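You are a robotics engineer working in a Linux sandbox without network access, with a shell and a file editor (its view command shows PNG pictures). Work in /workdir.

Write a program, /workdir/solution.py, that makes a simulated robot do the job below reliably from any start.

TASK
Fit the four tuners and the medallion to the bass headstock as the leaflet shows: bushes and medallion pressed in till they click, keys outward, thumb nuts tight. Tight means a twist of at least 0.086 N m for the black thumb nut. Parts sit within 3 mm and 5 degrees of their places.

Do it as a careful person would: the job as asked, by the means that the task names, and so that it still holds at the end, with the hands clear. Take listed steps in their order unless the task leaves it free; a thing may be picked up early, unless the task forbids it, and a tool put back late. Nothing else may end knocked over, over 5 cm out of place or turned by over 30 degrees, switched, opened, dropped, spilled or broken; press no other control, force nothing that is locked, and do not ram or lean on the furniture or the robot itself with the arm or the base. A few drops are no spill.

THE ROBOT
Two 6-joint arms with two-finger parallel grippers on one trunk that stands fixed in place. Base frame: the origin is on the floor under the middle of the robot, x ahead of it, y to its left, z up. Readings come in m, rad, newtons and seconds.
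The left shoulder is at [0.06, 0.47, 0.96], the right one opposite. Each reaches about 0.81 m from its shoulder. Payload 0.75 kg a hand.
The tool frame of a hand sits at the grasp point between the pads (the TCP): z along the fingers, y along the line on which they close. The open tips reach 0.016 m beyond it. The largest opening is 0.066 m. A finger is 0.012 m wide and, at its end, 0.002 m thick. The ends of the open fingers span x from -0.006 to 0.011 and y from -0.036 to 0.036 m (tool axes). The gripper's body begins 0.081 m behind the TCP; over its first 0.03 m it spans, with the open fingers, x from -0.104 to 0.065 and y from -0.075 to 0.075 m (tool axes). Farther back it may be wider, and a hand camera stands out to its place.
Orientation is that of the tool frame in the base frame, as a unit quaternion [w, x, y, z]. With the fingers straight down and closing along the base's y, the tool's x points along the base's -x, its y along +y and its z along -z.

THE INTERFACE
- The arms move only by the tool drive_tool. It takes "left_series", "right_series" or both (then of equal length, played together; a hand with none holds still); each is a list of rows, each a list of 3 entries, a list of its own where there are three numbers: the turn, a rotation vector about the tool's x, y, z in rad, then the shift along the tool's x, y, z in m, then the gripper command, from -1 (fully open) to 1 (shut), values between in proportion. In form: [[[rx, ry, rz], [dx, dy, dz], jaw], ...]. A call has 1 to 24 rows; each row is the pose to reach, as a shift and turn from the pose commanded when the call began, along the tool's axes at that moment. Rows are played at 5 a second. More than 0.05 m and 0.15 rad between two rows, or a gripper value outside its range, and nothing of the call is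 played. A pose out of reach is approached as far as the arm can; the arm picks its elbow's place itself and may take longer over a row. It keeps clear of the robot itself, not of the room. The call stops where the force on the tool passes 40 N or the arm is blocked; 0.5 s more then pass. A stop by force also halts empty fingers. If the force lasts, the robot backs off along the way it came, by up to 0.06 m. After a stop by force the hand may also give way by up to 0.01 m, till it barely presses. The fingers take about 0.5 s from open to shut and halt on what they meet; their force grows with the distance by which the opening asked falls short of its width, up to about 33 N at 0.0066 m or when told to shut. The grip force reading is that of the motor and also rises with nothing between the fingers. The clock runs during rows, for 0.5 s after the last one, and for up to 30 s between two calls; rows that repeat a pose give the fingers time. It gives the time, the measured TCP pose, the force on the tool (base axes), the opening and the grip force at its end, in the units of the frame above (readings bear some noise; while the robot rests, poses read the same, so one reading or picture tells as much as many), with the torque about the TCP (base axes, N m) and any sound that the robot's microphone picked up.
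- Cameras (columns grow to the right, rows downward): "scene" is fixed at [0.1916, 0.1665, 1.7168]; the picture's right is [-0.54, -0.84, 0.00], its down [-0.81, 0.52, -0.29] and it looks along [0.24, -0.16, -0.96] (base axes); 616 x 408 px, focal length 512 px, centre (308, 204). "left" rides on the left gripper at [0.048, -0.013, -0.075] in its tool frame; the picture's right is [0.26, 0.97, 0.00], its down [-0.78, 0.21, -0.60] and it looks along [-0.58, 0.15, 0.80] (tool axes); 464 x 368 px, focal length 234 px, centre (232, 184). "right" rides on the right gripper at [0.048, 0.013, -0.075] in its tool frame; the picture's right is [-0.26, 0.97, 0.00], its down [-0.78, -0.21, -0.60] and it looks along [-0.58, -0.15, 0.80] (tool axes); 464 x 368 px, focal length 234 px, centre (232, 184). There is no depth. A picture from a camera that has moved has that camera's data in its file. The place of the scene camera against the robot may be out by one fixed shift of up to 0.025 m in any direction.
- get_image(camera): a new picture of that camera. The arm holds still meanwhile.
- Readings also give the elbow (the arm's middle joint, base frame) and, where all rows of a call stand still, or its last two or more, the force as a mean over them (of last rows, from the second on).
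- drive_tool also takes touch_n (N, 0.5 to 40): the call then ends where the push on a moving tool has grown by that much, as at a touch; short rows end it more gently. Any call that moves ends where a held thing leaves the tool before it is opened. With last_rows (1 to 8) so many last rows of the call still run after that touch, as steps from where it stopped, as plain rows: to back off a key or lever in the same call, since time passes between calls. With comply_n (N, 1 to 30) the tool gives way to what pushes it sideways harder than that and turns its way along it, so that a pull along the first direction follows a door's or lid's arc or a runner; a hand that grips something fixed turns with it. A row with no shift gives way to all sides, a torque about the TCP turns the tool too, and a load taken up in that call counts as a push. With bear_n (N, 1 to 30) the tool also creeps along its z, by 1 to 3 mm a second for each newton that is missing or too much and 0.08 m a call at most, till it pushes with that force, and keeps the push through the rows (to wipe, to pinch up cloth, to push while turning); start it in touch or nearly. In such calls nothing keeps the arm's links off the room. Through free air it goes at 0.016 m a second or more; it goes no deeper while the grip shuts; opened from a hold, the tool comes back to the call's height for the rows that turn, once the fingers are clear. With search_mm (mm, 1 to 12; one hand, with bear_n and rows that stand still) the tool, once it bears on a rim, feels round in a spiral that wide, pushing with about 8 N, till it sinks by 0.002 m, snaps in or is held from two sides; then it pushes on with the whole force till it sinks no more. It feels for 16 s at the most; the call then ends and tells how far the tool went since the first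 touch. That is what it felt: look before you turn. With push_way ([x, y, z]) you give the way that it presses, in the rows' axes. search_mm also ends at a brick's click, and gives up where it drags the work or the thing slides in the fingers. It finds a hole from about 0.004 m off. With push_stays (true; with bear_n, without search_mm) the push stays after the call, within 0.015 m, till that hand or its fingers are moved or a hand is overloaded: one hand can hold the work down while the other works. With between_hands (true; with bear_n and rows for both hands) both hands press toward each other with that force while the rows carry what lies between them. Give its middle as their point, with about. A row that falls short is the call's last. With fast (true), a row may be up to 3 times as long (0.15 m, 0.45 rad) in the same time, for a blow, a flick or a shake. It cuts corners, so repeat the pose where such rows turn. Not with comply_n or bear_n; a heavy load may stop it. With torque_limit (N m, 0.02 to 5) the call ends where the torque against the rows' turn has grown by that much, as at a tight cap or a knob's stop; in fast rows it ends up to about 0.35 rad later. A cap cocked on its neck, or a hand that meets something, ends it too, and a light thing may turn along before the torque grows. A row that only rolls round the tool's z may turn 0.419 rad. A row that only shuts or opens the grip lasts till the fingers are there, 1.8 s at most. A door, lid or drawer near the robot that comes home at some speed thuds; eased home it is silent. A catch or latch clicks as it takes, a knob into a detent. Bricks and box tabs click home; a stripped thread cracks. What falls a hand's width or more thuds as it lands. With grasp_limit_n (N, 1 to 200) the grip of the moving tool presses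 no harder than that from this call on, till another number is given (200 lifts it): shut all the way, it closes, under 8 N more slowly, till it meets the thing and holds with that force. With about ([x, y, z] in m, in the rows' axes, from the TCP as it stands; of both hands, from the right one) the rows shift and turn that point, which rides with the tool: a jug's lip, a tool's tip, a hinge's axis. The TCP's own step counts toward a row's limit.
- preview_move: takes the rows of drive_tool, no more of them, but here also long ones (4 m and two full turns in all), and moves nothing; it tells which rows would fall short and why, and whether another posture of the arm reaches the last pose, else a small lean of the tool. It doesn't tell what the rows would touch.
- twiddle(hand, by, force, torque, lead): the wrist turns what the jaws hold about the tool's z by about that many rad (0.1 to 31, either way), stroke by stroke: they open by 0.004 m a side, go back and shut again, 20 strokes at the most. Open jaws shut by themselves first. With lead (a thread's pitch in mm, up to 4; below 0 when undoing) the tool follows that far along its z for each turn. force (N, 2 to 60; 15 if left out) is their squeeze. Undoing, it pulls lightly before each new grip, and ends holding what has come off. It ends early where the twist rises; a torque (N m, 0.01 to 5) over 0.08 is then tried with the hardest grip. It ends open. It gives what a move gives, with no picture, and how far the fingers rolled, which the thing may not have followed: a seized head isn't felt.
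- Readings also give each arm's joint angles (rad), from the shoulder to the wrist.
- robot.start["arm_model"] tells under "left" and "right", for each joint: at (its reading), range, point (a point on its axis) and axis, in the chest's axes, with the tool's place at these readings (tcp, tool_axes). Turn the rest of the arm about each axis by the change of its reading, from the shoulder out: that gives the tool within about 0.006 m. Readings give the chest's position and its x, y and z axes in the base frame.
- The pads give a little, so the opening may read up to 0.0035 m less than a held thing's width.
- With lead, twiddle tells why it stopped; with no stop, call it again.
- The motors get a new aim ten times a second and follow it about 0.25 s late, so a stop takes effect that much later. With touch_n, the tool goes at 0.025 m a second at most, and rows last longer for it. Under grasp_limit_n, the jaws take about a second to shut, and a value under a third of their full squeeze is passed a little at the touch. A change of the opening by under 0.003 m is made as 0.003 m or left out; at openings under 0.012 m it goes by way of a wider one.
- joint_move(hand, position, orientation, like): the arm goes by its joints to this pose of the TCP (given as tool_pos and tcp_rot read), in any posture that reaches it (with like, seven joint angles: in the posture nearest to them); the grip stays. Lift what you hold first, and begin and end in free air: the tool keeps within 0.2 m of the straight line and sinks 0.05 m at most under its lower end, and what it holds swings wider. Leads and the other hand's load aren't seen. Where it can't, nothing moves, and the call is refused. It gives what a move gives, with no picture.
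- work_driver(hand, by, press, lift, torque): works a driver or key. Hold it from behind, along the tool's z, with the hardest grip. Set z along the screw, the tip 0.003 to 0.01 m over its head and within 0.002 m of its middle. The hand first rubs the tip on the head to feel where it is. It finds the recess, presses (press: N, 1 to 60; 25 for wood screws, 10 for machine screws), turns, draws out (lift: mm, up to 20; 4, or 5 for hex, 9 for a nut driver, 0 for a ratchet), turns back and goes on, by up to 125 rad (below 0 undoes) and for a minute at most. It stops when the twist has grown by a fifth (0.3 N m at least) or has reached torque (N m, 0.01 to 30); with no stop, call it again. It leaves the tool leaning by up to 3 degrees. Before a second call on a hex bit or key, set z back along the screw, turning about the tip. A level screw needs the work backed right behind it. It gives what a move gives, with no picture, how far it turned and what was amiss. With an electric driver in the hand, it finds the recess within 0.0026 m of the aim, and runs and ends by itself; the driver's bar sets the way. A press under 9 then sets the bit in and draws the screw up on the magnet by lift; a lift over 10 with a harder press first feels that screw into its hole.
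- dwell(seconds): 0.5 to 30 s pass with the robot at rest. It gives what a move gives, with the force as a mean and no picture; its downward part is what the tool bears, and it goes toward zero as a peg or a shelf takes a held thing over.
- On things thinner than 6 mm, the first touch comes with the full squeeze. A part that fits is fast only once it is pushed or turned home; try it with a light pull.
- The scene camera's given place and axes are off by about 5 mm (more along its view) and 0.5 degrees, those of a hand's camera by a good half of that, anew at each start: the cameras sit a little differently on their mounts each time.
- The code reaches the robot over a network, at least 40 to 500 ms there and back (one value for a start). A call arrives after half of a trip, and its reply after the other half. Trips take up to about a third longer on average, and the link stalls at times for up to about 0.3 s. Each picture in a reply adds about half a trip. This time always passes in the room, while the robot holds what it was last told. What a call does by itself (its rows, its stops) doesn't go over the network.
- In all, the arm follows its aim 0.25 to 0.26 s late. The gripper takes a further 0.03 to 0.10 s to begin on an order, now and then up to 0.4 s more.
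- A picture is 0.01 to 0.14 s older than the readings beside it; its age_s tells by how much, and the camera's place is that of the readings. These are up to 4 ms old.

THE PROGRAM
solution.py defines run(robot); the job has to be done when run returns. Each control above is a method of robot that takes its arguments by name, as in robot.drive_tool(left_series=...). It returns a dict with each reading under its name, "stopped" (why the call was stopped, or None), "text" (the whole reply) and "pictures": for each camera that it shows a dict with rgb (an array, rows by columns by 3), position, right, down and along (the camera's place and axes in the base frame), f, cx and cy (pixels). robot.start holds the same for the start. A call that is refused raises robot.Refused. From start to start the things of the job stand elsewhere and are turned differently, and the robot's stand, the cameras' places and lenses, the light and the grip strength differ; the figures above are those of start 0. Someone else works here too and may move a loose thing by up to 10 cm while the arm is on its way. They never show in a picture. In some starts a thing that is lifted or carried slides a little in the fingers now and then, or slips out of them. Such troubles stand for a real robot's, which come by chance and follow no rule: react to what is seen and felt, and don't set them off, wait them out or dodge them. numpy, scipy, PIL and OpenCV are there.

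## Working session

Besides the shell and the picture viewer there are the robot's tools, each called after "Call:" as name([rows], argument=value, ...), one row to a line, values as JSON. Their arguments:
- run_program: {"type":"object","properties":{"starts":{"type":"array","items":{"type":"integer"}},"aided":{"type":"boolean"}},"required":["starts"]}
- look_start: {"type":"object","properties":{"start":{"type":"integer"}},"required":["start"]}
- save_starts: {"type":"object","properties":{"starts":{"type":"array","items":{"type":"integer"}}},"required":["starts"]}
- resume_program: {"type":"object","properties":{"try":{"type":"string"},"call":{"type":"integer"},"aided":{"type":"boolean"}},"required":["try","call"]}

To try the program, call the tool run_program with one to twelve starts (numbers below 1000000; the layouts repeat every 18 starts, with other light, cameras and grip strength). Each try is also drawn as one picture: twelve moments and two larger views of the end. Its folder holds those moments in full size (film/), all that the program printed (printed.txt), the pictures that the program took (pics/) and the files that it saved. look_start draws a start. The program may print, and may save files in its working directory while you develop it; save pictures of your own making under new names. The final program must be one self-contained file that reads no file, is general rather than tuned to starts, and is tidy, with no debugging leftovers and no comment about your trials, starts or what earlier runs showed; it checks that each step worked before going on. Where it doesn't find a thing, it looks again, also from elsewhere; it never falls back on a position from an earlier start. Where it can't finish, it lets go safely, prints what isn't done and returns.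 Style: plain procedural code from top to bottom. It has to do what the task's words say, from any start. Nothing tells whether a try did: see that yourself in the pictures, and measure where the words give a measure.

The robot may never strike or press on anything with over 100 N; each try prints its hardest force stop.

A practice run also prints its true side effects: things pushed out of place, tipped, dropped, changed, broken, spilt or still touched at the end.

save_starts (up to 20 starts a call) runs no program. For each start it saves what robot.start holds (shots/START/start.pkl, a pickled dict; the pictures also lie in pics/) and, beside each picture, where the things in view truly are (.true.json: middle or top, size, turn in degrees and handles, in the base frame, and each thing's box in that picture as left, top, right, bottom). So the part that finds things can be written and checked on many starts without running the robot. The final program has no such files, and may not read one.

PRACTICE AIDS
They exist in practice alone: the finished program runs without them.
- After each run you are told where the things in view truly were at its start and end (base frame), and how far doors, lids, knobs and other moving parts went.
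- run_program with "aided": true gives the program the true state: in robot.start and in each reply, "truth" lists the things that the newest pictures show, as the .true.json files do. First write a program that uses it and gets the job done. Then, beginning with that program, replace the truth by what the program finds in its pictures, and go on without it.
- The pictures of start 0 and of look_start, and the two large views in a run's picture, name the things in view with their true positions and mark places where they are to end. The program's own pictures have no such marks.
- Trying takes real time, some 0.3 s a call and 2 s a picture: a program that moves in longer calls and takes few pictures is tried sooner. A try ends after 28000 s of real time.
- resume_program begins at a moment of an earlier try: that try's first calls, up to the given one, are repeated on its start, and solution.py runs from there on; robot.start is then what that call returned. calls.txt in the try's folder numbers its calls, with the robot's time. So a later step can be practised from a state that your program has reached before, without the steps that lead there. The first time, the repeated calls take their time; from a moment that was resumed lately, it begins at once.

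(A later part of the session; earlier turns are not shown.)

View /workdir/v/s0big.png

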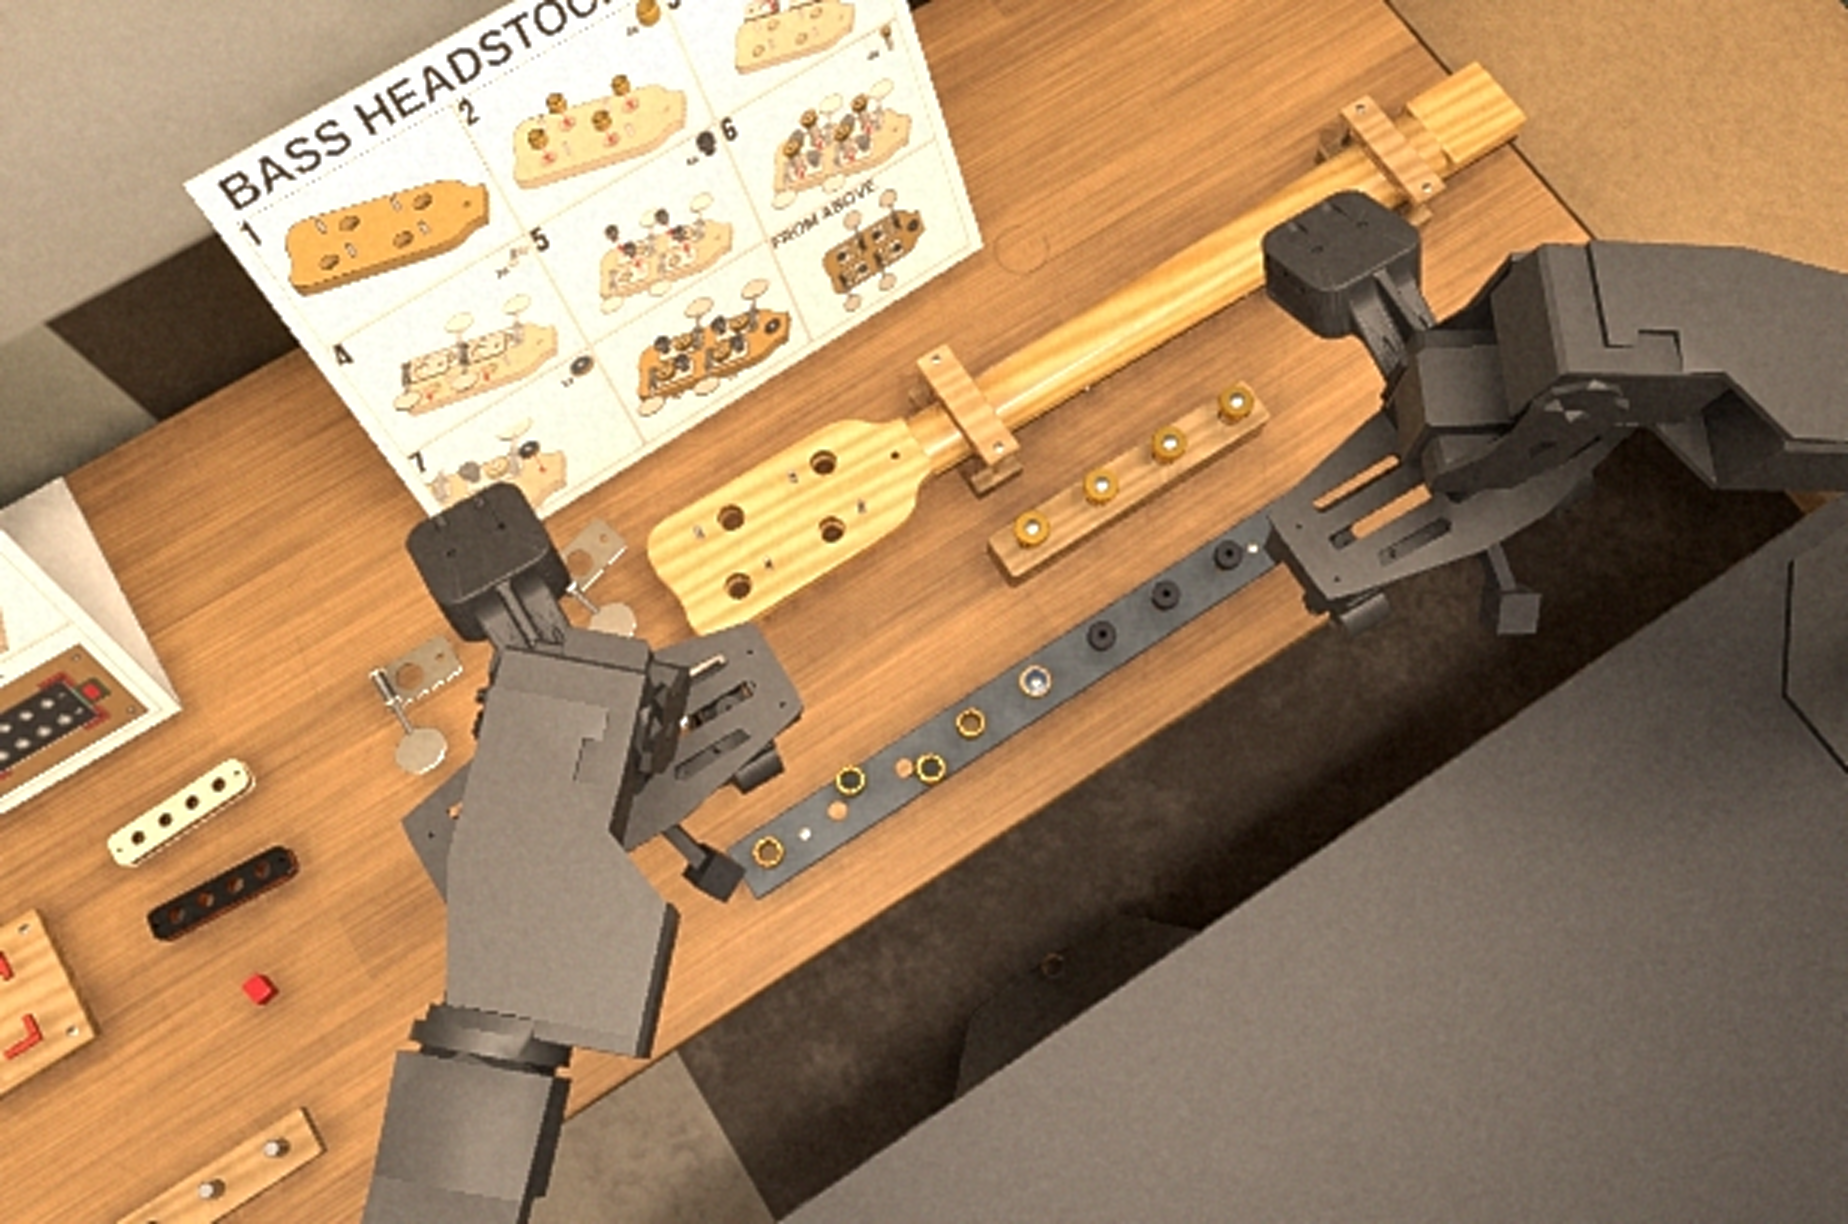

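View /workdir/v/sc0.png

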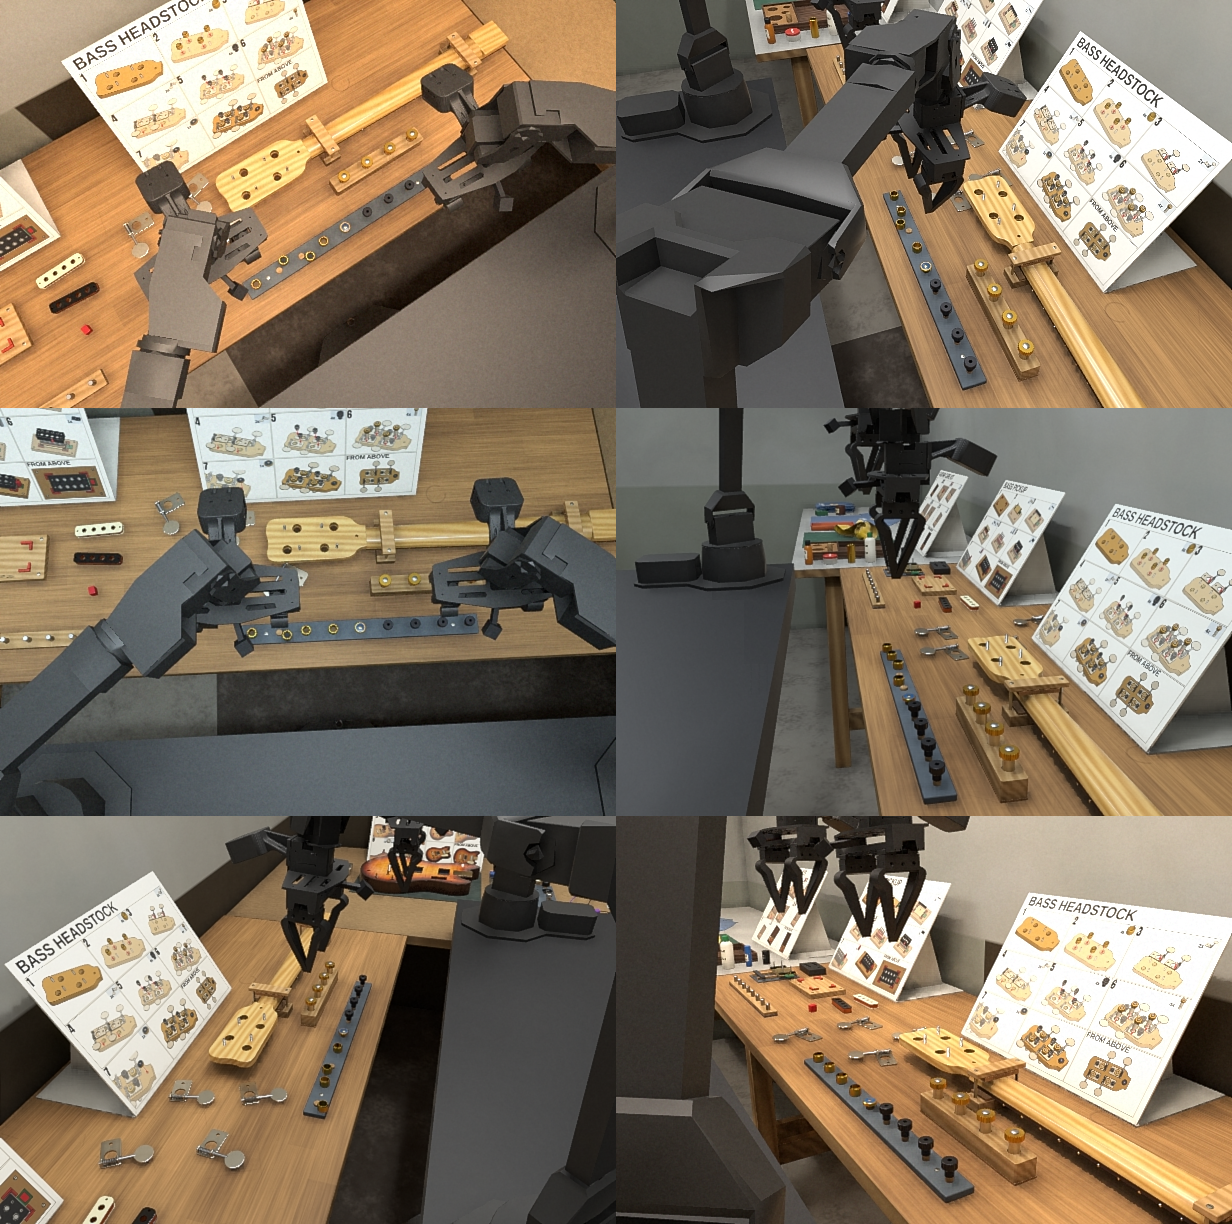

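View /workdir/v/sc1.png

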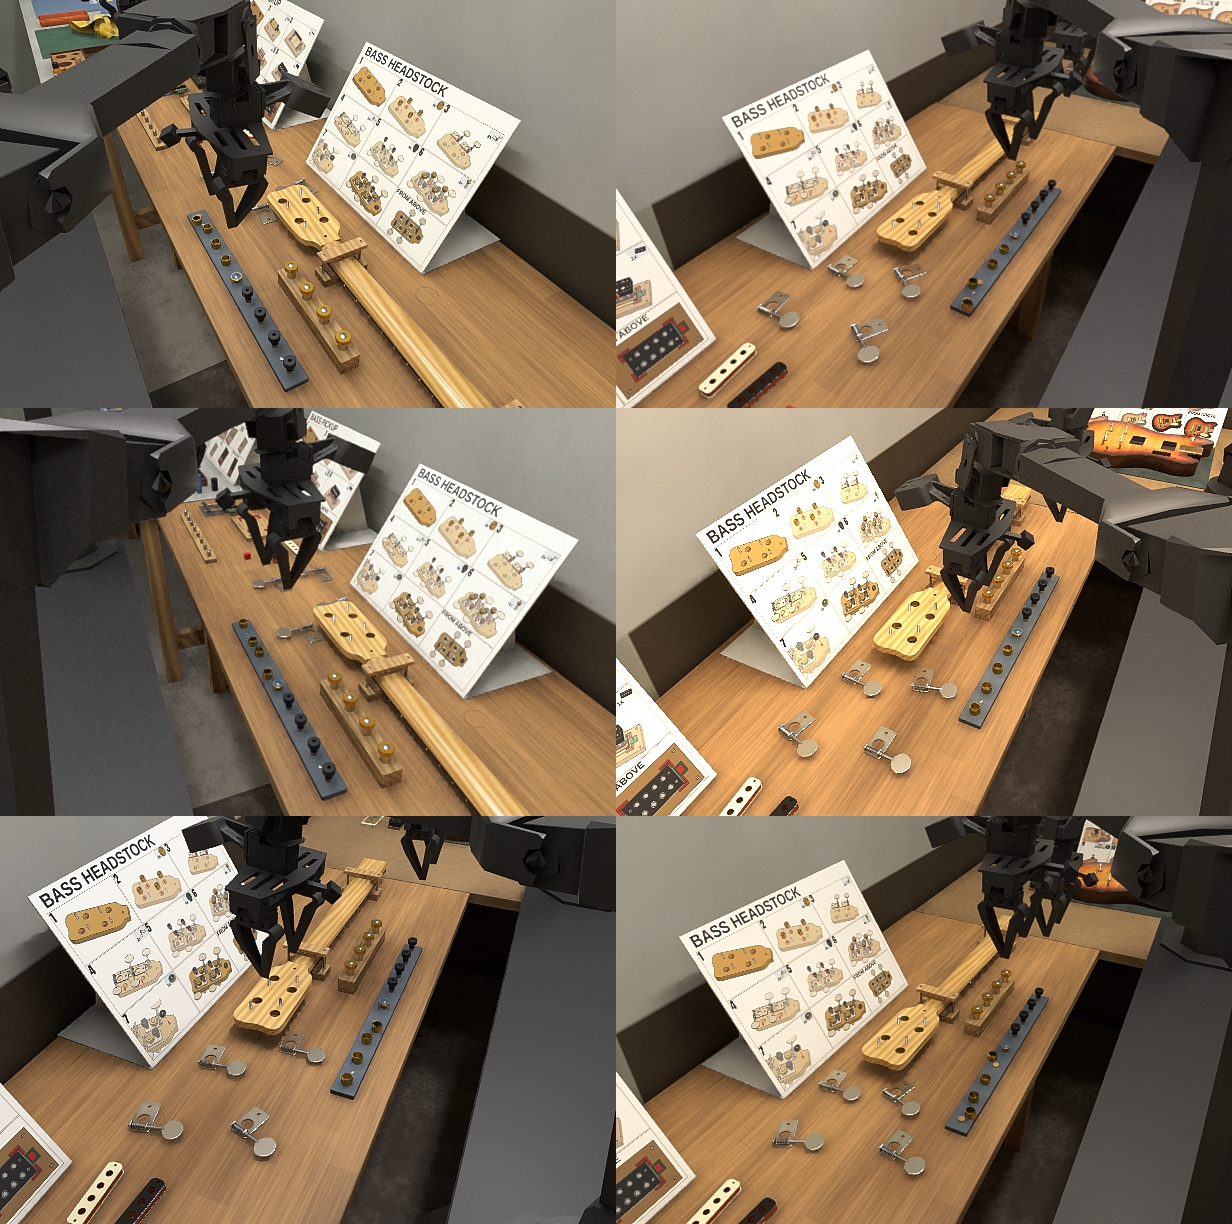

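View /workdir/v/sc2.png

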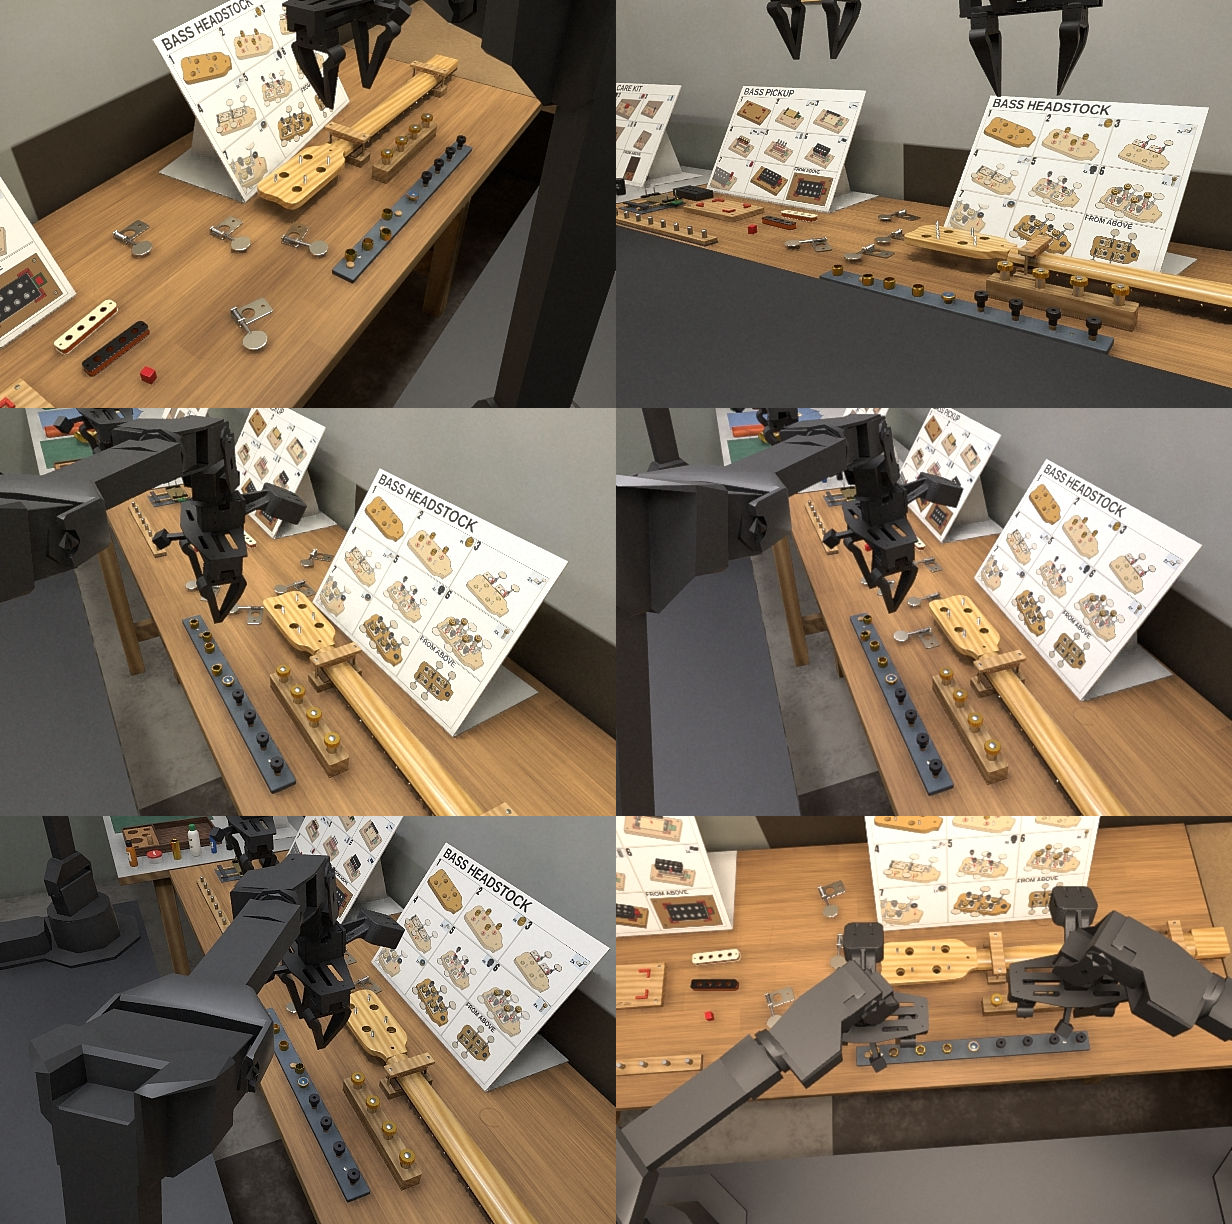

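```bash
cd /workdir; python3 -c "
import pickle, json, numpy as np
for i in range(18):
    d=pickle.load(open(f'shots/{i}/start.pkl','rb'))
    t=json.load(open(f'shots/{i}/pics/000_scene.true.json'))['things']
    print(i, 'L',d['left_tool_pos'],'R',d['right_tool_pos'],'chest',d['chest position'], 'cam',d['pictures']['scene']['position'], [p['f'] for p in d['pictures'].values()])
    for n in sorted(set(x['name'] for x in t)):
        xs=[x for x in t if x['name']==n]
        if n in('black thumb nut','geared string post'): xs=[xs[0],xs[-1]]
        print('   ',n[:10],' '.join('(%.3f %.3f %.3f %d)'%(*x['centre'],x['yaw']) for x in xs))
"
```

```text
0 L [0.3559, 0.2184, 1.0518] R [0.2653, -0.1141, 1.0801] chest [-0.0001, -0.0002, 0.9598] cam [0.1916 0.1665 1.7168] [511.9, 234.5, 234.5]
    black thum (0.361 -0.070 0.766 -90) (0.361 -0.220 0.766 -90)
    brass bush (0.361 0.180 0.757 -90) (0.371 0.113 0.757 -92) (0.350 0.067 0.757 -94) (0.361 0.030 0.757 -90)
    geared str (0.441 -0.069 0.769 -90) (0.441 -0.231 0.769 -90)
    tuner plat (0.455 0.162 0.746 -78) (0.424 0.283 0.746 -104) (0.574 0.180 0.746 -75) (0.565 0.317 0.746 -90)
1 L [0.3096, 0.1705, 1.0759] R [0.3361, -0.1053, 1.0136] chest [-0.0001, 0.0001, 0.9599] cam [ 0.1812 -0.5559  1.4381] [502.8, 234.5, 234.5]
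    black thum (0.361 -0.070 0.766 -90) (0.361 -0.220 0.766 -90)
    brass bush (0.361 0.180 0.757 -91) (0.361 0.130 0.757 -90) (0.350 0.097 0.757 -88) (0.361 0.030 0.757 -90)
    geared str (0.441 -0.069 0.769 -90) (0.441 -0.231 0.769 -90)
    tuner plat (0.461 0.142 0.746 -88) (0.433 0.295 0.746 -68) (0.568 0.176 0.746 -80) (0.571 0.329 0.746 -76)
2 L [0.3141, 0.163, 1.0849] R [0.3221, -0.1436, 1.0559] chest [0.0001, 0.0, 0.96] cam [0.1589 0.0775 1.7342] [526.5, 234.5, 234.5]
    black thum (0.361 -0.070 0.766 -90) (0.361 -0.220 0.766 -90)
    brass bush (0.361 0.180 0.757 -90) (0.354 0.115 0.757 -93) (0.361 0.080 0.757 -90) (0.361 0.030 0.757 -90)
    geared str (0.441 -0.069 0.769 -90) (0.441 -0.231 0.769 -90)
    tuner plat (0.460 0.117 0.746 -120) (0.453 0.282 0.746 -59) (0.574 0.203 0.746 -89) (0.614 0.334 0.746 -62)
3 L [0.3235, 0.1416, 1.0554] R [0.3339, -0.1114, 0.9883] chest [0.0, 0.0, 0.9598] cam [ 0.2483 -0.7445  1.135 ] [546.0, 234.5, 234.5]
    black thum (0.361 -0.070 0.766 -90) (0.361 -0.220 0.766 -90)
    brass bush (0.354 0.195 0.757 -90) (0.358 0.155 0.757 -105) (0.363 0.112 0.757 -89) (0.355 0.048 0.757 -86)
    geared str (0.441 -0.069 0.769 -90) (0.441 -0.231 0.769 -90)
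    tuner plat (0.456 0.178 0.746 -79) (0.464 0.287 0.746 -81) (0.580 0.207 0.746 -89) (0.685 0.312 0.746 -72)
4 L [0.3558, 0.219, 1.0533] R [0.2779, -0.0777, 1.0585] chest [0.0001, 0.0001, 0.9598] cam [0.2096 0.776  1.3562] [507.3, 234.5, 234.5]
    black thum (0.361 -0.070 0.766 -90) (0.361 -0.220 0.766 -90)
    brass bush (0.349 0.189 0.757 -89) (0.361 0.130 0.757 -90) (0.365 0.096 0.757 -93) (0.361 0.030 0.757 -90)
    geared str (0.441 -0.069 0.769 -90) (0.441 -0.231 0.769 -90)
    tuner plat (0.460 0.170 0.746 -61) (0.473 0.305 0.746 -94) (0.576 0.202 0.746 -76) (0.614 0.349 0.746 -57)
5 L [0.3269, 0.133, 1.018] R [0.3358, -0.1046, 1.0179] chest [0.0, -0.0001, 0.9601] cam [ 0.0767 -0.6647  1.1226] [560.5, 234.5, 234.5]
    black thum (0.361 -0.070 0.766 -90) (0.361 -0.220 0.766 -90)
    brass bush (0.361 0.180 0.757 -90) (0.361 0.130 0.757 -90) (0.361 0.080 0.757 -90) (0.361 0.030 0.757 -90)
    geared str (0.441 -0.069 0.769 -90) (0.441 -0.231 0.769 -90)
    tuner plat (0.449 0.160 0.746 -105) (0.372 0.328 0.746 -75) (0.568 0.216 0.746 -83) (0.503 0.332 0.746 -78)
6 L [0.3091, 0.1721, 1.1098] R [0.3204, -0.1474, 1.0215] chest [-0.0001, 0.0, 0.96] cam [ 0.1778 -0.5877  1.3663] [486.6, 234.5, 234.5]
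    black thum (0.361 -0.070 0.766 -90) (0.361 -0.220 0.766 -90)
    brass bush (0.352 0.163 0.757 -88) (0.362 0.129 0.757 -84) (0.361 0.080 0.757 -90) (0.361 0.030 0.757 -90)
    geared str (0.441 -0.069 0.769 -90) (0.441 -0.231 0.769 -90)
    tuner plat (0.462 0.142 0.746 -95) (0.449 0.309 0.746 -96) (0.578 0.178 0.746 -77) (0.561 0.315 0.746 -62)
7 L [0.3136, 0.1617, 1.0546] R [0.3299, -0.1234, 1.0411] chest [0.0, 0.0001, 0.9602] cam [0.104  0.7347 1.3622] [504.2, 234.5, 234.5]
    black thum (0.361 -0.070 0.766 -90) (0.361 -0.220 0.766 -90)
    brass bush (0.352 0.193 0.757 -78) (0.368 0.143 0.757 -92) (0.361 0.080 0.757 -90) (0.361 0.030 0.757 -90)
    geared str (0.441 -0.069 0.769 -90) (0.441 -0.231 0.769 -90)
    tuner plat (0.465 0.181 0.746 -120) (0.446 0.326 0.746 -121) (0.573 0.220 0.746 -92) (0.607 0.351 0.746 -84)
8 L [0.266, 0.1132, 1.087] R [0.328, -0.1294, 1.0408] chest [0.0, 0.0001, 0.9598] cam [ 0.1629 -0.6247  1.3248] [499.1, 234.5, 234.5]
    black thum (0.361 -0.070 0.766 -90) (0.361 -0.220 0.766 -90)
    brass bush (0.361 0.180 0.757 -90) (0.360 0.115 0.757 -75) (0.361 0.080 0.757 -90) (0.355 0.015 0.757 -95)
    geared str (0.441 -0.069 0.769 -90) (0.441 -0.231 0.769 -90)
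    tuner plat (0.454 0.121 0.746 -86) (0.470 0.325 0.746 -85) (0.569 0.184 0.746 -78) (0.580 0.338 0.746 -94)
9 L [0.3782, 0.1747, 0.9877] R [0.3356, -0.105, 0.9875] chest [0.0, 0.0001, 0.9599] cam [0.1849 0.6918 1.4323] [521.5, 234.5, 234.5]
    black thum (0.361 -0.070 0.766 -90) (0.361 -0.220 0.766 -90)
    brass bush (0.361 0.180 0.757 -90) (0.361 0.130 0.757 -90) (0.361 0.080 0.757 -90) (0.361 0.030 0.757 -90)
    geared str (0.441 -0.069 0.769 -90) (0.441 -0.231 0.769 -90)
    tuner plat (0.446 0.147 0.746 -73) (0.445 0.299 0.746 -90) (0.558 0.193 0.746 -93) (0.581 0.335 0.746 -101)
10 L [0.4287, 0.2638, 1.0134] R [0.3393, -0.0949, 0.9876] chest [0.0, 0.0, 0.9601] cam [0.1954 0.7482 1.3697] [560.5, 234.5, 234.5]
    black thum (0.361 -0.070 0.766 -90) (0.361 -0.220 0.766 -90)
    brass bush (0.361 0.180 0.757 -90) (0.361 0.129 0.757 -86) (0.361 0.080 0.757 -90) (0.354 0.045 0.757 -94)
    geared str (0.441 -0.069 0.769 -90) (0.441 -0.231 0.769 -90)
    tuner plat (0.452 0.125 0.746 -86) (0.443 0.311 0.746 -107) (0.557 0.202 0.746 -80) (0.583 0.346 0.746 -77)
11 L [0.3169, 0.1563, 1.0675] R [0.3358, -0.1052, 0.9877] chest [-0.0002, 0.0001, 0.96] cam [0.1435 0.7168 1.3509] [513.5, 234.5, 234.5]
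    black thum (0.361 -0.070 0.766 -90) (0.361 -0.220 0.766 -90)
    brass bush (0.352 0.166 0.757 -80) (0.361 0.130 0.757 -90) (0.361 0.080 0.757 -90) (0.373 0.016 0.757 -89)
    geared str (0.441 -0.069 0.769 -90) (0.441 -0.231 0.769 -90)
    tuner plat (0.465 0.171 0.746 -104) (0.407 0.273 0.746 -95) (0.576 0.194 0.746 -84) (0.569 0.319 0.746 -63)
12 L [0.3547, 0.2212, 1.0635] R [0.3269, -0.1333, 1.0519] chest [0.0001, 0.0001, 0.9599] cam [0.0568 0.7138 1.35  ] [560.5, 234.5, 234.5]
    black thum (0.361 -0.070 0.766 -90) (0.361 -0.220 0.766 -90)
    brass bush (0.369 0.166 0.757 -97) (0.361 0.130 0.757 -90) (0.350 0.093 0.757 -88) (0.372 0.048 0.757 -89)
    geared str (0.441 -0.069 0.769 -90) (0.441 -0.231 0.769 -90)
    tuner plat (0.451 0.163 0.746 -77) (0.407 0.343 0.746 -111) (0.553 0.220 0.746 -89) (0.670 0.317 0.746 -89)
13 L [0.3146, 0.162, 1.0932] R [0.3281, -0.1296, 1.0534] chest [-0.0, 0.0001, 0.9601] cam [-0.2615 -0.3684  1.0925] [560.5, 234.5, 234.5]
    black thum (0.361 -0.070 0.766 -90) (0.361 -0.220 0.766 -90)
    brass bush (0.361 0.179 0.757 -95) (0.355 0.115 0.757 -86) (0.361 0.080 0.757 -90) (0.361 0.030 0.757 -90)
    geared str (0.441 -0.069 0.769 -90) (0.441 -0.231 0.769 -90)
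    tuner plat (0.470 0.202 0.746 -87) (0.452 0.328 0.746 -127) (0.571 0.210 0.746 -89) (0.697 0.293 0.746 -102)
14 L [0.2658, 0.1138, 1.0822] R [0.3349, -0.1095, 0.9882] chest [0.0, 0.0, 0.96] cam [ 0.1972 -0.635   1.3605] [504.3, 234.5, 234.5]
    black thum (0.361 -0.070 0.766 -90) (0.361 -0.220 0.766 -90)
    brass bush (0.358 0.165 0.757 -92) (0.368 0.115 0.757 -98) (0.361 0.080 0.757 -90) (0.353 0.016 0.757 -89)
    geared str (0.441 -0.069 0.769 -90) (0.441 -0.231 0.769 -90)
    tuner plat (0.461 0.171 0.746 -117) (0.409 0.295 0.746 -127) (0.590 0.203 0.746 -87) (0.697 0.299 0.746 -47)
15 L [0.2588, 0.1296, 1.0992] R [0.338, -0.0985, 0.9877] chest [0.0001, -0.0001, 0.96] cam [ 0.1992 -0.6129  1.3424] [490.2, 234.5, 234.5]
    black thum (0.361 -0.070 0.766 -90) (0.361 -0.220 0.766 -90)
    brass bush (0.371 0.166 0.757 -93) (0.352 0.116 0.757 -87) (0.361 0.080 0.757 -90) (0.361 0.030 0.757 -90)
    geared str (0.441 -0.069 0.769 -90) (0.441 -0.231 0.769 -90)
    tuner plat (0.445 0.088 0.746 -90) (0.428 0.304 0.746 -120) (0.512 0.196 0.746 -84) (0.560 0.351 0.746 -87)
16 L [0.3614, 0.21, 1.0447] R [0.3353, -0.1082, 0.9876] chest [-0.0, -0.0001, 0.9598] cam [ 0.1608 -0.5335  1.4298] [491.2, 234.5, 234.5]
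    black thum (0.361 -0.070 0.766 -90) (0.361 -0.220 0.766 -90)
    brass bush (0.354 0.166 0.757 -99) (0.361 0.130 0.757 -90) (0.361 0.080 0.757 -90) (0.368 0.015 0.757 -90)
    geared str (0.441 -0.069 0.769 -90) (0.441 -0.231 0.769 -90)
    tuner plat (0.450 0.182 0.746 -67) (0.414 0.327 0.746 -74) (0.579 0.196 0.746 -77) (0.579 0.319 0.746 -84)
17 L [0.319, 0.1521, 1.0114] R [0.3368, -0.1043, 1.0388] chest [-0.0, -0.0, 0.9602] cam [0.1218 0.0913 1.6913] [503.5, 234.5, 234.5]
    black thum (0.361 -0.070 0.766 -90) (0.361 -0.220 0.766 -90)
    brass bush (0.365 0.165 0.757 -96) (0.361 0.130 0.757 -90) (0.361 0.080 0.757 -90) (0.361 0.030 0.757 -90)
    geared str (0.441 -0.069 0.769 -90) (0.441 -0.231 0.769 -90)
    tuner plat (0.469 0.220 0.746 -76) (0.468 0.348 0.746 -73) (0.581 0.215 0.746 -95) (0.704 0.240 0.746 -69)
```

Call:
look_start(start=13)

```text
time: 0.0
left_tool_pos: [0.3146, 0.162, 1.0932]
left_tcp_rot: [-0.004, 0.001, 1.0, 0.006]
left_wrist_force: [0.0, 0.2, 0.4]
left_ft_torque: [0.01, -0.02, 0.01]
left_finger_gap: 0.0659
left_finger_force: 0.1
left_joint angles: [0.88, 0.159, 0.0, 1.258, 0.0, 1.742, 0.878]
left_elbow: [0.128, 0.3878, 1.2469]
right_tool_pos: [0.3281, -0.1296, 1.0534]
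right_tcp_rot: [-0.003, -0.003, 1.0, -0.005]
right_wrist_force: [1.1, -0.2, -0.6]
right_ft_torque: [-0.01, 0.01, 0.01]
right_finger_gap: 0.0659
right_finger_force: 0.0
right_joint angles: [0.904, 0.267, 0.0, 1.237, 0.0, 1.649, 0.899]
right_elbow: [0.1439, -0.363, 1.2341]
chest position: [-0.0, 0.0001, 0.9601]
chest axes: [[1.0, 0.0, 0.0], [0.0, 1.0, 0.0], [0.0, 0.0, 1.0]]
pictures: runs/002_start13/pics/000_scene.png, runs/002_start13/pics/000_right.png, runs/002_start13/pics/000_left.png
```

View /workdir/runs/002_start13/pics/000_scene.png

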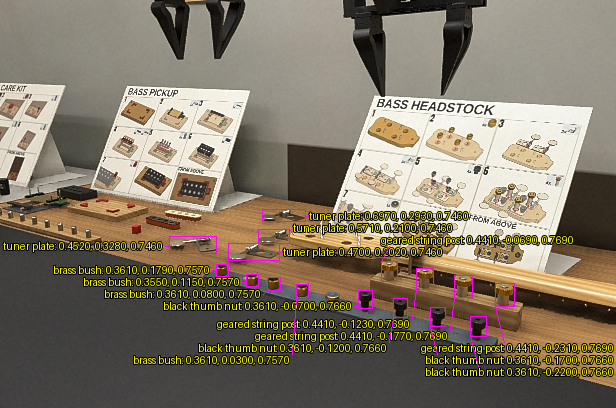

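```bash
cd /workdir; ls runs runs/*; cat > v/leaf.py <<'E'
import pickle, numpy as np, cv2
from PIL import Image
ims=[pickle.load(open(f'shots/{i}/start.pkl','rb'))['pictures']['scene']['rgb'] for i in range(18)]
im=ims[5][70:310,335:616]
Image.fromarray(cv2.resize(im,None,fx=5,fy=5,interpolation=cv2.INTER_CUBIC)).save('v/leaf.png')
E
python3 v/leaf.py
```

```text
runs:
002_start13

runs/002_start13:
pics
```

View /workdir/v/leaf.png

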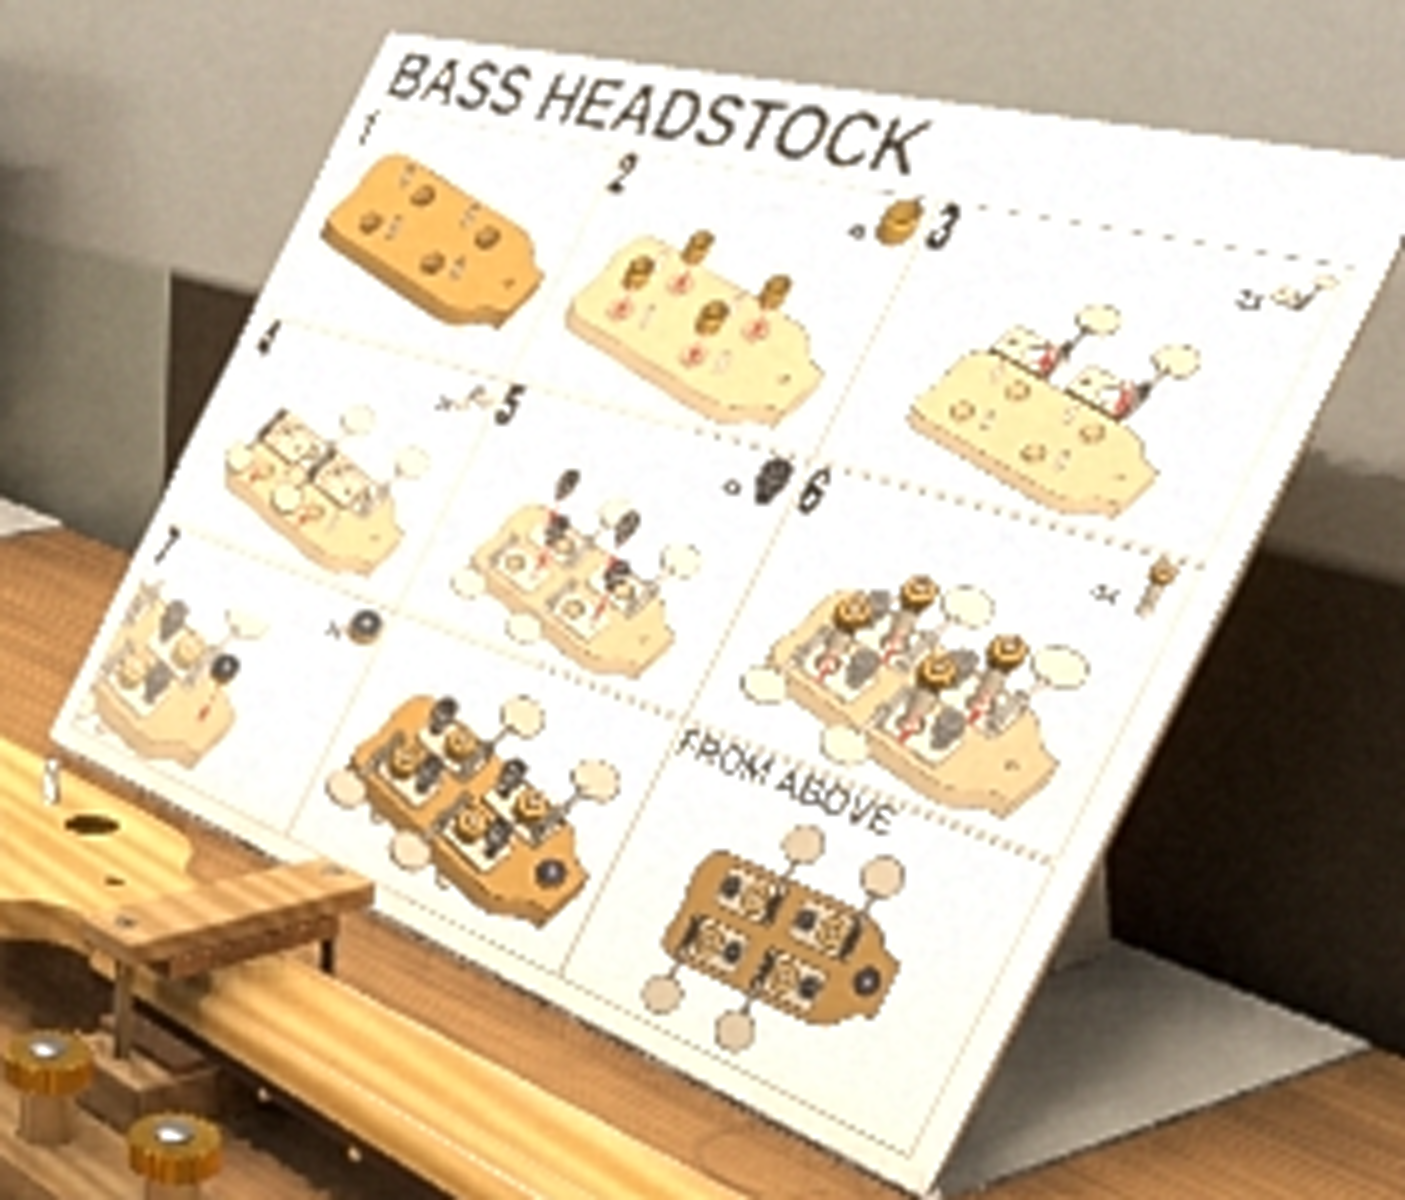

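```bash
cd /workdir; mkdir -p dev; cat > dev/base.py <<'E'
import numpy as np, cv2, pickle, time
from scipy.spatial.transform import Rotation as Rot
DOWN=np.diag([-1.,1.,-1.])
def quat_R(q): return Rot.from_quat([q[1],q[2],q[3],q[0]]).as_matrix()
def pose(r,h): return np.array(r[h+'_tool_pos']),quat_R(r[h+'_tcp_rot'])
def Rz(a): return Rot.from_rotvec([0,0,a]).as_matrix()
def Ry(a): return Rot.from_rotvec([0,a,0]).as_matrix()
def Rx(a): return Rot.from_rotvec([a,0,0]).as_matrix()
S={}
LOG=[]
def init(robot):
    S['robot']=robot; S['r']=robot.start
    for h in('left','right'):
        p,R=pose(robot.start,h); S[h]=dict(p=p,R=R,jaw=-1.)
def go(h,p=None,R=None,jaw=None,step=0.04,hold=1,**kw):
    c=S[h]
    p=c['p'] if p is None else np.array(p,float); R=c['R'] if R is None else R
    jaw=c['jaw'] if jaw is None else jaw
    while True:
        d=c['R'].T@(p-c['p']); w=Rot.from_matrix(c['R'].T@R).as_rotvec()
        n=max(1,int(np.ceil(max(np.linalg.norm(d)/step,np.linalg.norm(w)/0.14))))
        m=min(n,24-hold)
        rows=[[list(w*k/n),list(d*k/n),jaw] for k in range(1,m+1)]
        rows+=[rows[-1]]*hold
        r=S['robot'].drive_tool(**{h+'_series':rows},**kw)
        c['p']=c['p']+c['R']@d*m/n; c['R']=c['R']@Rot.from_rotvec(w*m/n).as_matrix(); c['jaw']=jaw
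        S['r']=r
        if m==n or r['stopped']: break
    pm,Rm=pose(r,h)
    print(h,'t',r['time'],'cmd',np.round(c['p'],4),'err',np.round((pm-c['p'])*1000,1),'rerr',np.round(np.degrees(Rot.from_matrix(Rm@c['R'].T).as_rotvec()),2),'F',r[h+'_wrist_force'],'gap',r[h+'_finger_gap'],r[h+'_finger_force'],'stop',r['stopped'],'pics',list(r.get('pictures',{}) or {}))
    return r
def snap(cam,tag=''):
    r=S['robot'].get_image(camera=cam)
    LOG.append(dict(tag=tag,cam=cam,pic=r['pictures'][cam],r={k:v for k,v in S['r'].items() if k!='pictures'},truth=r.get('truth')))
    return r
def save(): pickle.dump(LOG,open('log.pkl','wb'))
E
cat dev/base.py > solution.py; cat >> solution.py <<'E'
def run(robot):
    init(robot)
    print(robot.start.get('truth'))
    r=go('right',[0.30,-0.30,1.0],DOWN); print(r['text']); print(r.keys())
    r=go('left',[0.45,0.20,0.95],DOWN); r=snap('left'); print(r['text']); print(r.keys())
    go('left',[0.45,0.16,0.85],DOWN); snap('left')
    go('left',[0.45,0.16,0.80],DOWN); snap('left')
    go('left',[0.45,0.16,0.87],DOWN)
    go('left',[0.50,0.05,0.90],DOWN); snap('left')
    go('left',[0.50,0.05,0.84],DOWN); snap('left')
    go('left',jaw=0.,hold=3); snap('left')
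    go('left',jaw=0.5,hold=3); snap('left')
    go('left',jaw=1,hold=3); snap('left')
    go('left',[0.36,0.10,0.85],DOWN,jaw=-1); snap('left')
    go('left',[0.36,0.11,0.80],DOWN); snap('left')
    go('left',[0.36,0.0,0.81],DOWN); snap('left')
    go('left',[0.33,0.33,1.0],DOWN); snap('scene')
    go('right',[0.40,-0.12,0.90],DOWN); snap('right')
    go('right',[0.36,-0.12,0.81],DOWN); snap('right')
    go('right',[0.36,-0.12,0.85],DOWN)
    go('right',[0.44,-0.12,0.83],DOWN); snap('right')
    go('right',[0.44,-0.12,0.87],DOWN)
    go('right',[0.50,0.05,0.86],DOWN); snap('right')
    go('right',[0.55,0.05,1.02],DOWN); snap('right')
    go('right',[0.55,-0.08,1.02],DOWN); snap('right')
    go('right',[0.30,-0.30,1.0],DOWN)
    save()
E
```

```text
(no output)
```

Call:
run_program(starts=[0], aided=true)

```text
start 0: the program ran to its end; ended at 39 s after 41 calls; force stops 0; side effects: none; picture: runs/003_start0/film.png
truly, at the start (base frame, m): tuner plate middle [0.455, 0.162, 0.746], turned -78.0 degrees; geared string post middle [0.441, -0.069, 0.769], turned -90.0 degrees; tuner plate middle [0.424, 0.283, 0.746], turned -104.0 degrees; geared string post middle [0.441, -0.123, 0.769], turned -90.0 degrees; tuner plate middle [0.574, 0.18, 0.746], turned -75.0 degrees; geared string post middle [0.441, -0.177, 0.769], turned -90.0 degrees; tuner plate middle [0.565, 0.317, 0.746], turned -90.0 degrees; geared string post middle [0.441, -0.231, 0.769], turned -90.0 degrees; brass bush middle [0.361, 0.18, 0.757], turned -90.0 degrees; black thumb nut middle [0.361, -0.07, 0.766], turned -90.0 degrees; brass bush middle [0.371, 0.113, 0.757], turned -92.0 degrees; black thumb nut middle [0.361, -0.12, 0.766], turned -90.0 degrees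; brass bush middle [0.35, 0.067, 0.757], turned -94.0 degrees; black thumb nut middle [0.361, -0.17, 0.766], turned -90.0 degrees; brass bush middle [0.361, 0.03, 0.757], turned -90.0 degrees; black thumb nut middle [0.361, -0.22, 0.766], turned -90.0 degrees
truly, at the end (base frame, m): tuner plate middle [0.455, 0.162, 0.746], turned -78.0 degrees; geared string post middle [0.441, -0.069, 0.769], turned -90.0 degrees; tuner plate middle [0.424, 0.283, 0.746], turned -104.0 degrees; geared string post middle [0.441, -0.123, 0.769], turned -90.0 degrees; tuner plate middle [0.574, 0.18, 0.746], turned -75.0 degrees; geared string post middle [0.441, -0.177, 0.769], turned -90.0 degrees; tuner plate middle [0.565, 0.317, 0.746], turned -90.0 degrees; geared string post middle [0.441, -0.231, 0.769], turned -90.0 degrees; brass bush middle [0.361, 0.18, 0.757], turned -90.0 degrees; black thumb nut middle [0.361, -0.07, 0.766], turned -90.0 degrees; brass bush middle [0.371, 0.113, 0.757], turned -92.0 degrees; black thumb nut middle [0.361, -0.12, 0.766], turned -90.0 degrees; brass bush middle [0.35, 0.067, 0.757], turned -94.0 degrees; black thumb nut middle [0.361, -0.17, 0.766], turned -90.0 degrees; brass bush middle [0.361, 0.03, 0.757], turned -90.0 degrees; black thumb nut middle [0.361, -0.22, 0.766], turned -90.0 degrees
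[ 0.8   1.38 -0.11] F [0.4, 0.8, -4.5] gap 0.0659 0.0 stop None pics []
left t 9.4 cmd [0.5  0.05 0.9 ] err [-7.3 19.4 -5.3] rerr [-0.    0.23 -0.34] F [-4.7, 4.1, 0.1] gap 0.0659 0.1 stop None pics []
left t 10.9 cmd [0.5  0.05 0.84] err [ -7.8  19.5 -16.4] rerr [ 0.69  1.03 -0.23] F [12.9, -11.3, -0.1] gap 0.0659 0.0 stop None pics []
left t 12.7 cmd [0.5  0.05 0.84] err [ -8.2  21.1 -20. ] rerr [ 1.15  1.03 -0.23] F [13.8, -14.1, -1.8] gap 0.033 0.0 stop None pics []
left t 14.4 cmd [0.5  0.05 0.84] err [ -8.2  21.  -19.5] rerr [ 1.15  1.03 -0.23] F [3.2, -2.5, -2.8] gap 0.016 0.1 stop None pics []
left t 16.2 cmd [0.5  0.05 0.84] err [ -8.6  21.4 -20.4] rerr [ 1.15  1.15 -0.23] F [8.3, -7.5, -3.5] gap 0.0 25.9 stop None pics []
left t 18.0 cmd [0.36 0.1  0.85] err [-10.1  21.1 -15.1] rerr [ 0.69  0.34 -0.23] F [6.0, -6.6, -2.6] gap 0.0659 0.0 stop None pics []
left t 19.3 cmd [0.36 0.11 0.8 ] err [-6.3 16.1 -3. ] rerr [-0.34 -0.57  0.11] F [1.2, -1.4, 2.2] gap 0.0659 0.1 stop None pics []
left t 20.8 cmd [0.36 0.   0.81] err [-8.9 20.7 -6.8] rerr [ 0.23 -0.34 -0.34] F [-5.5, 9.4, 1.3] gap 0.0659 0.0 stop None pics []
left t 23.8 cmd [0.33 0.33 1.  ] err [-6.1 18.4 -7.4] rerr [-0.34 -0.34 -0.11] F [6.8, -2.4, -0.1] gap 0.0659 0.0 stop None pics []
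right t 25.9 cmd [ 0.4  -0.12  0.9 ] err [ 0.3 -1.6 -0.3] rerr [0.11 0.23 0.11] F [-6.6, -6.9, -1.2] gap 0.0659 0.0 stop None pics []
right t 27.5 cmd [ 0.36 -0.12  0.81] err [2.3 4.  5.1] rerr [ 0.34 -0.23  0.  ] F [1.4, 0.6, 3.2] gap 0.0659 0.1 stop None pics []
right t 28.9 cmd [ 0.36 -0.12  0.85] err [ -4.4  -3.  -10.8] rerr [-1.15  1.15  0.11] F [0.2, 0.8, -4.1] gap 0.0659 0.0 stop None pics []
right t 30.3 cmd [ 0.44 -0.12  0.83] err [-2.9  0.9 -1.3] rerr [ 0.11  0.23 -0.11] F [-7.7, -6.5, 0.8] gap 0.0659 0.1 stop None pics []
right t 31.6 cmd [ 0.44 -0.12  0.87] err [ -4.7  -1.4 -16.2] rerr [-1.15  1.49  0.11] F [-0.6, 0.4, -4.9] gap 0.0659 0.0 stop None pics []
right t 32.9 cmd [0.5  0.05 0.86] err [-33.1 -86.6   2.8] rerr [-0.34  0.57  0.23] F [-5.5, -5.3, 1.0] gap 0.0659 0.0 stop None pics []
right t 33.9 cmd [0.55 0.05 1.02] err [ -82.5  -86.3 -153.4] rerr [-0.11  0.46  0.23] F [-1.9, -2.5, 1.4] gap 0.0659 0.1 stop None pics []
right t 35.8 cmd [ 0.55 -0.08  1.02] err [ -85.7  -85.7 -164.2] rerr [-0.57  1.15 -0.23] F [9.3, 7.5, -2.0] gap 0.0659 0.1 stop None pics []
right t 38.5 cmd [ 0.3 -0.3  1. ] err [ -82.7  -86.7 -151.3] rerr [0.34 0.11 0.23] F [5.6, 2.7, -2.3] gap 0.0659 0.0 stop None pics []
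```

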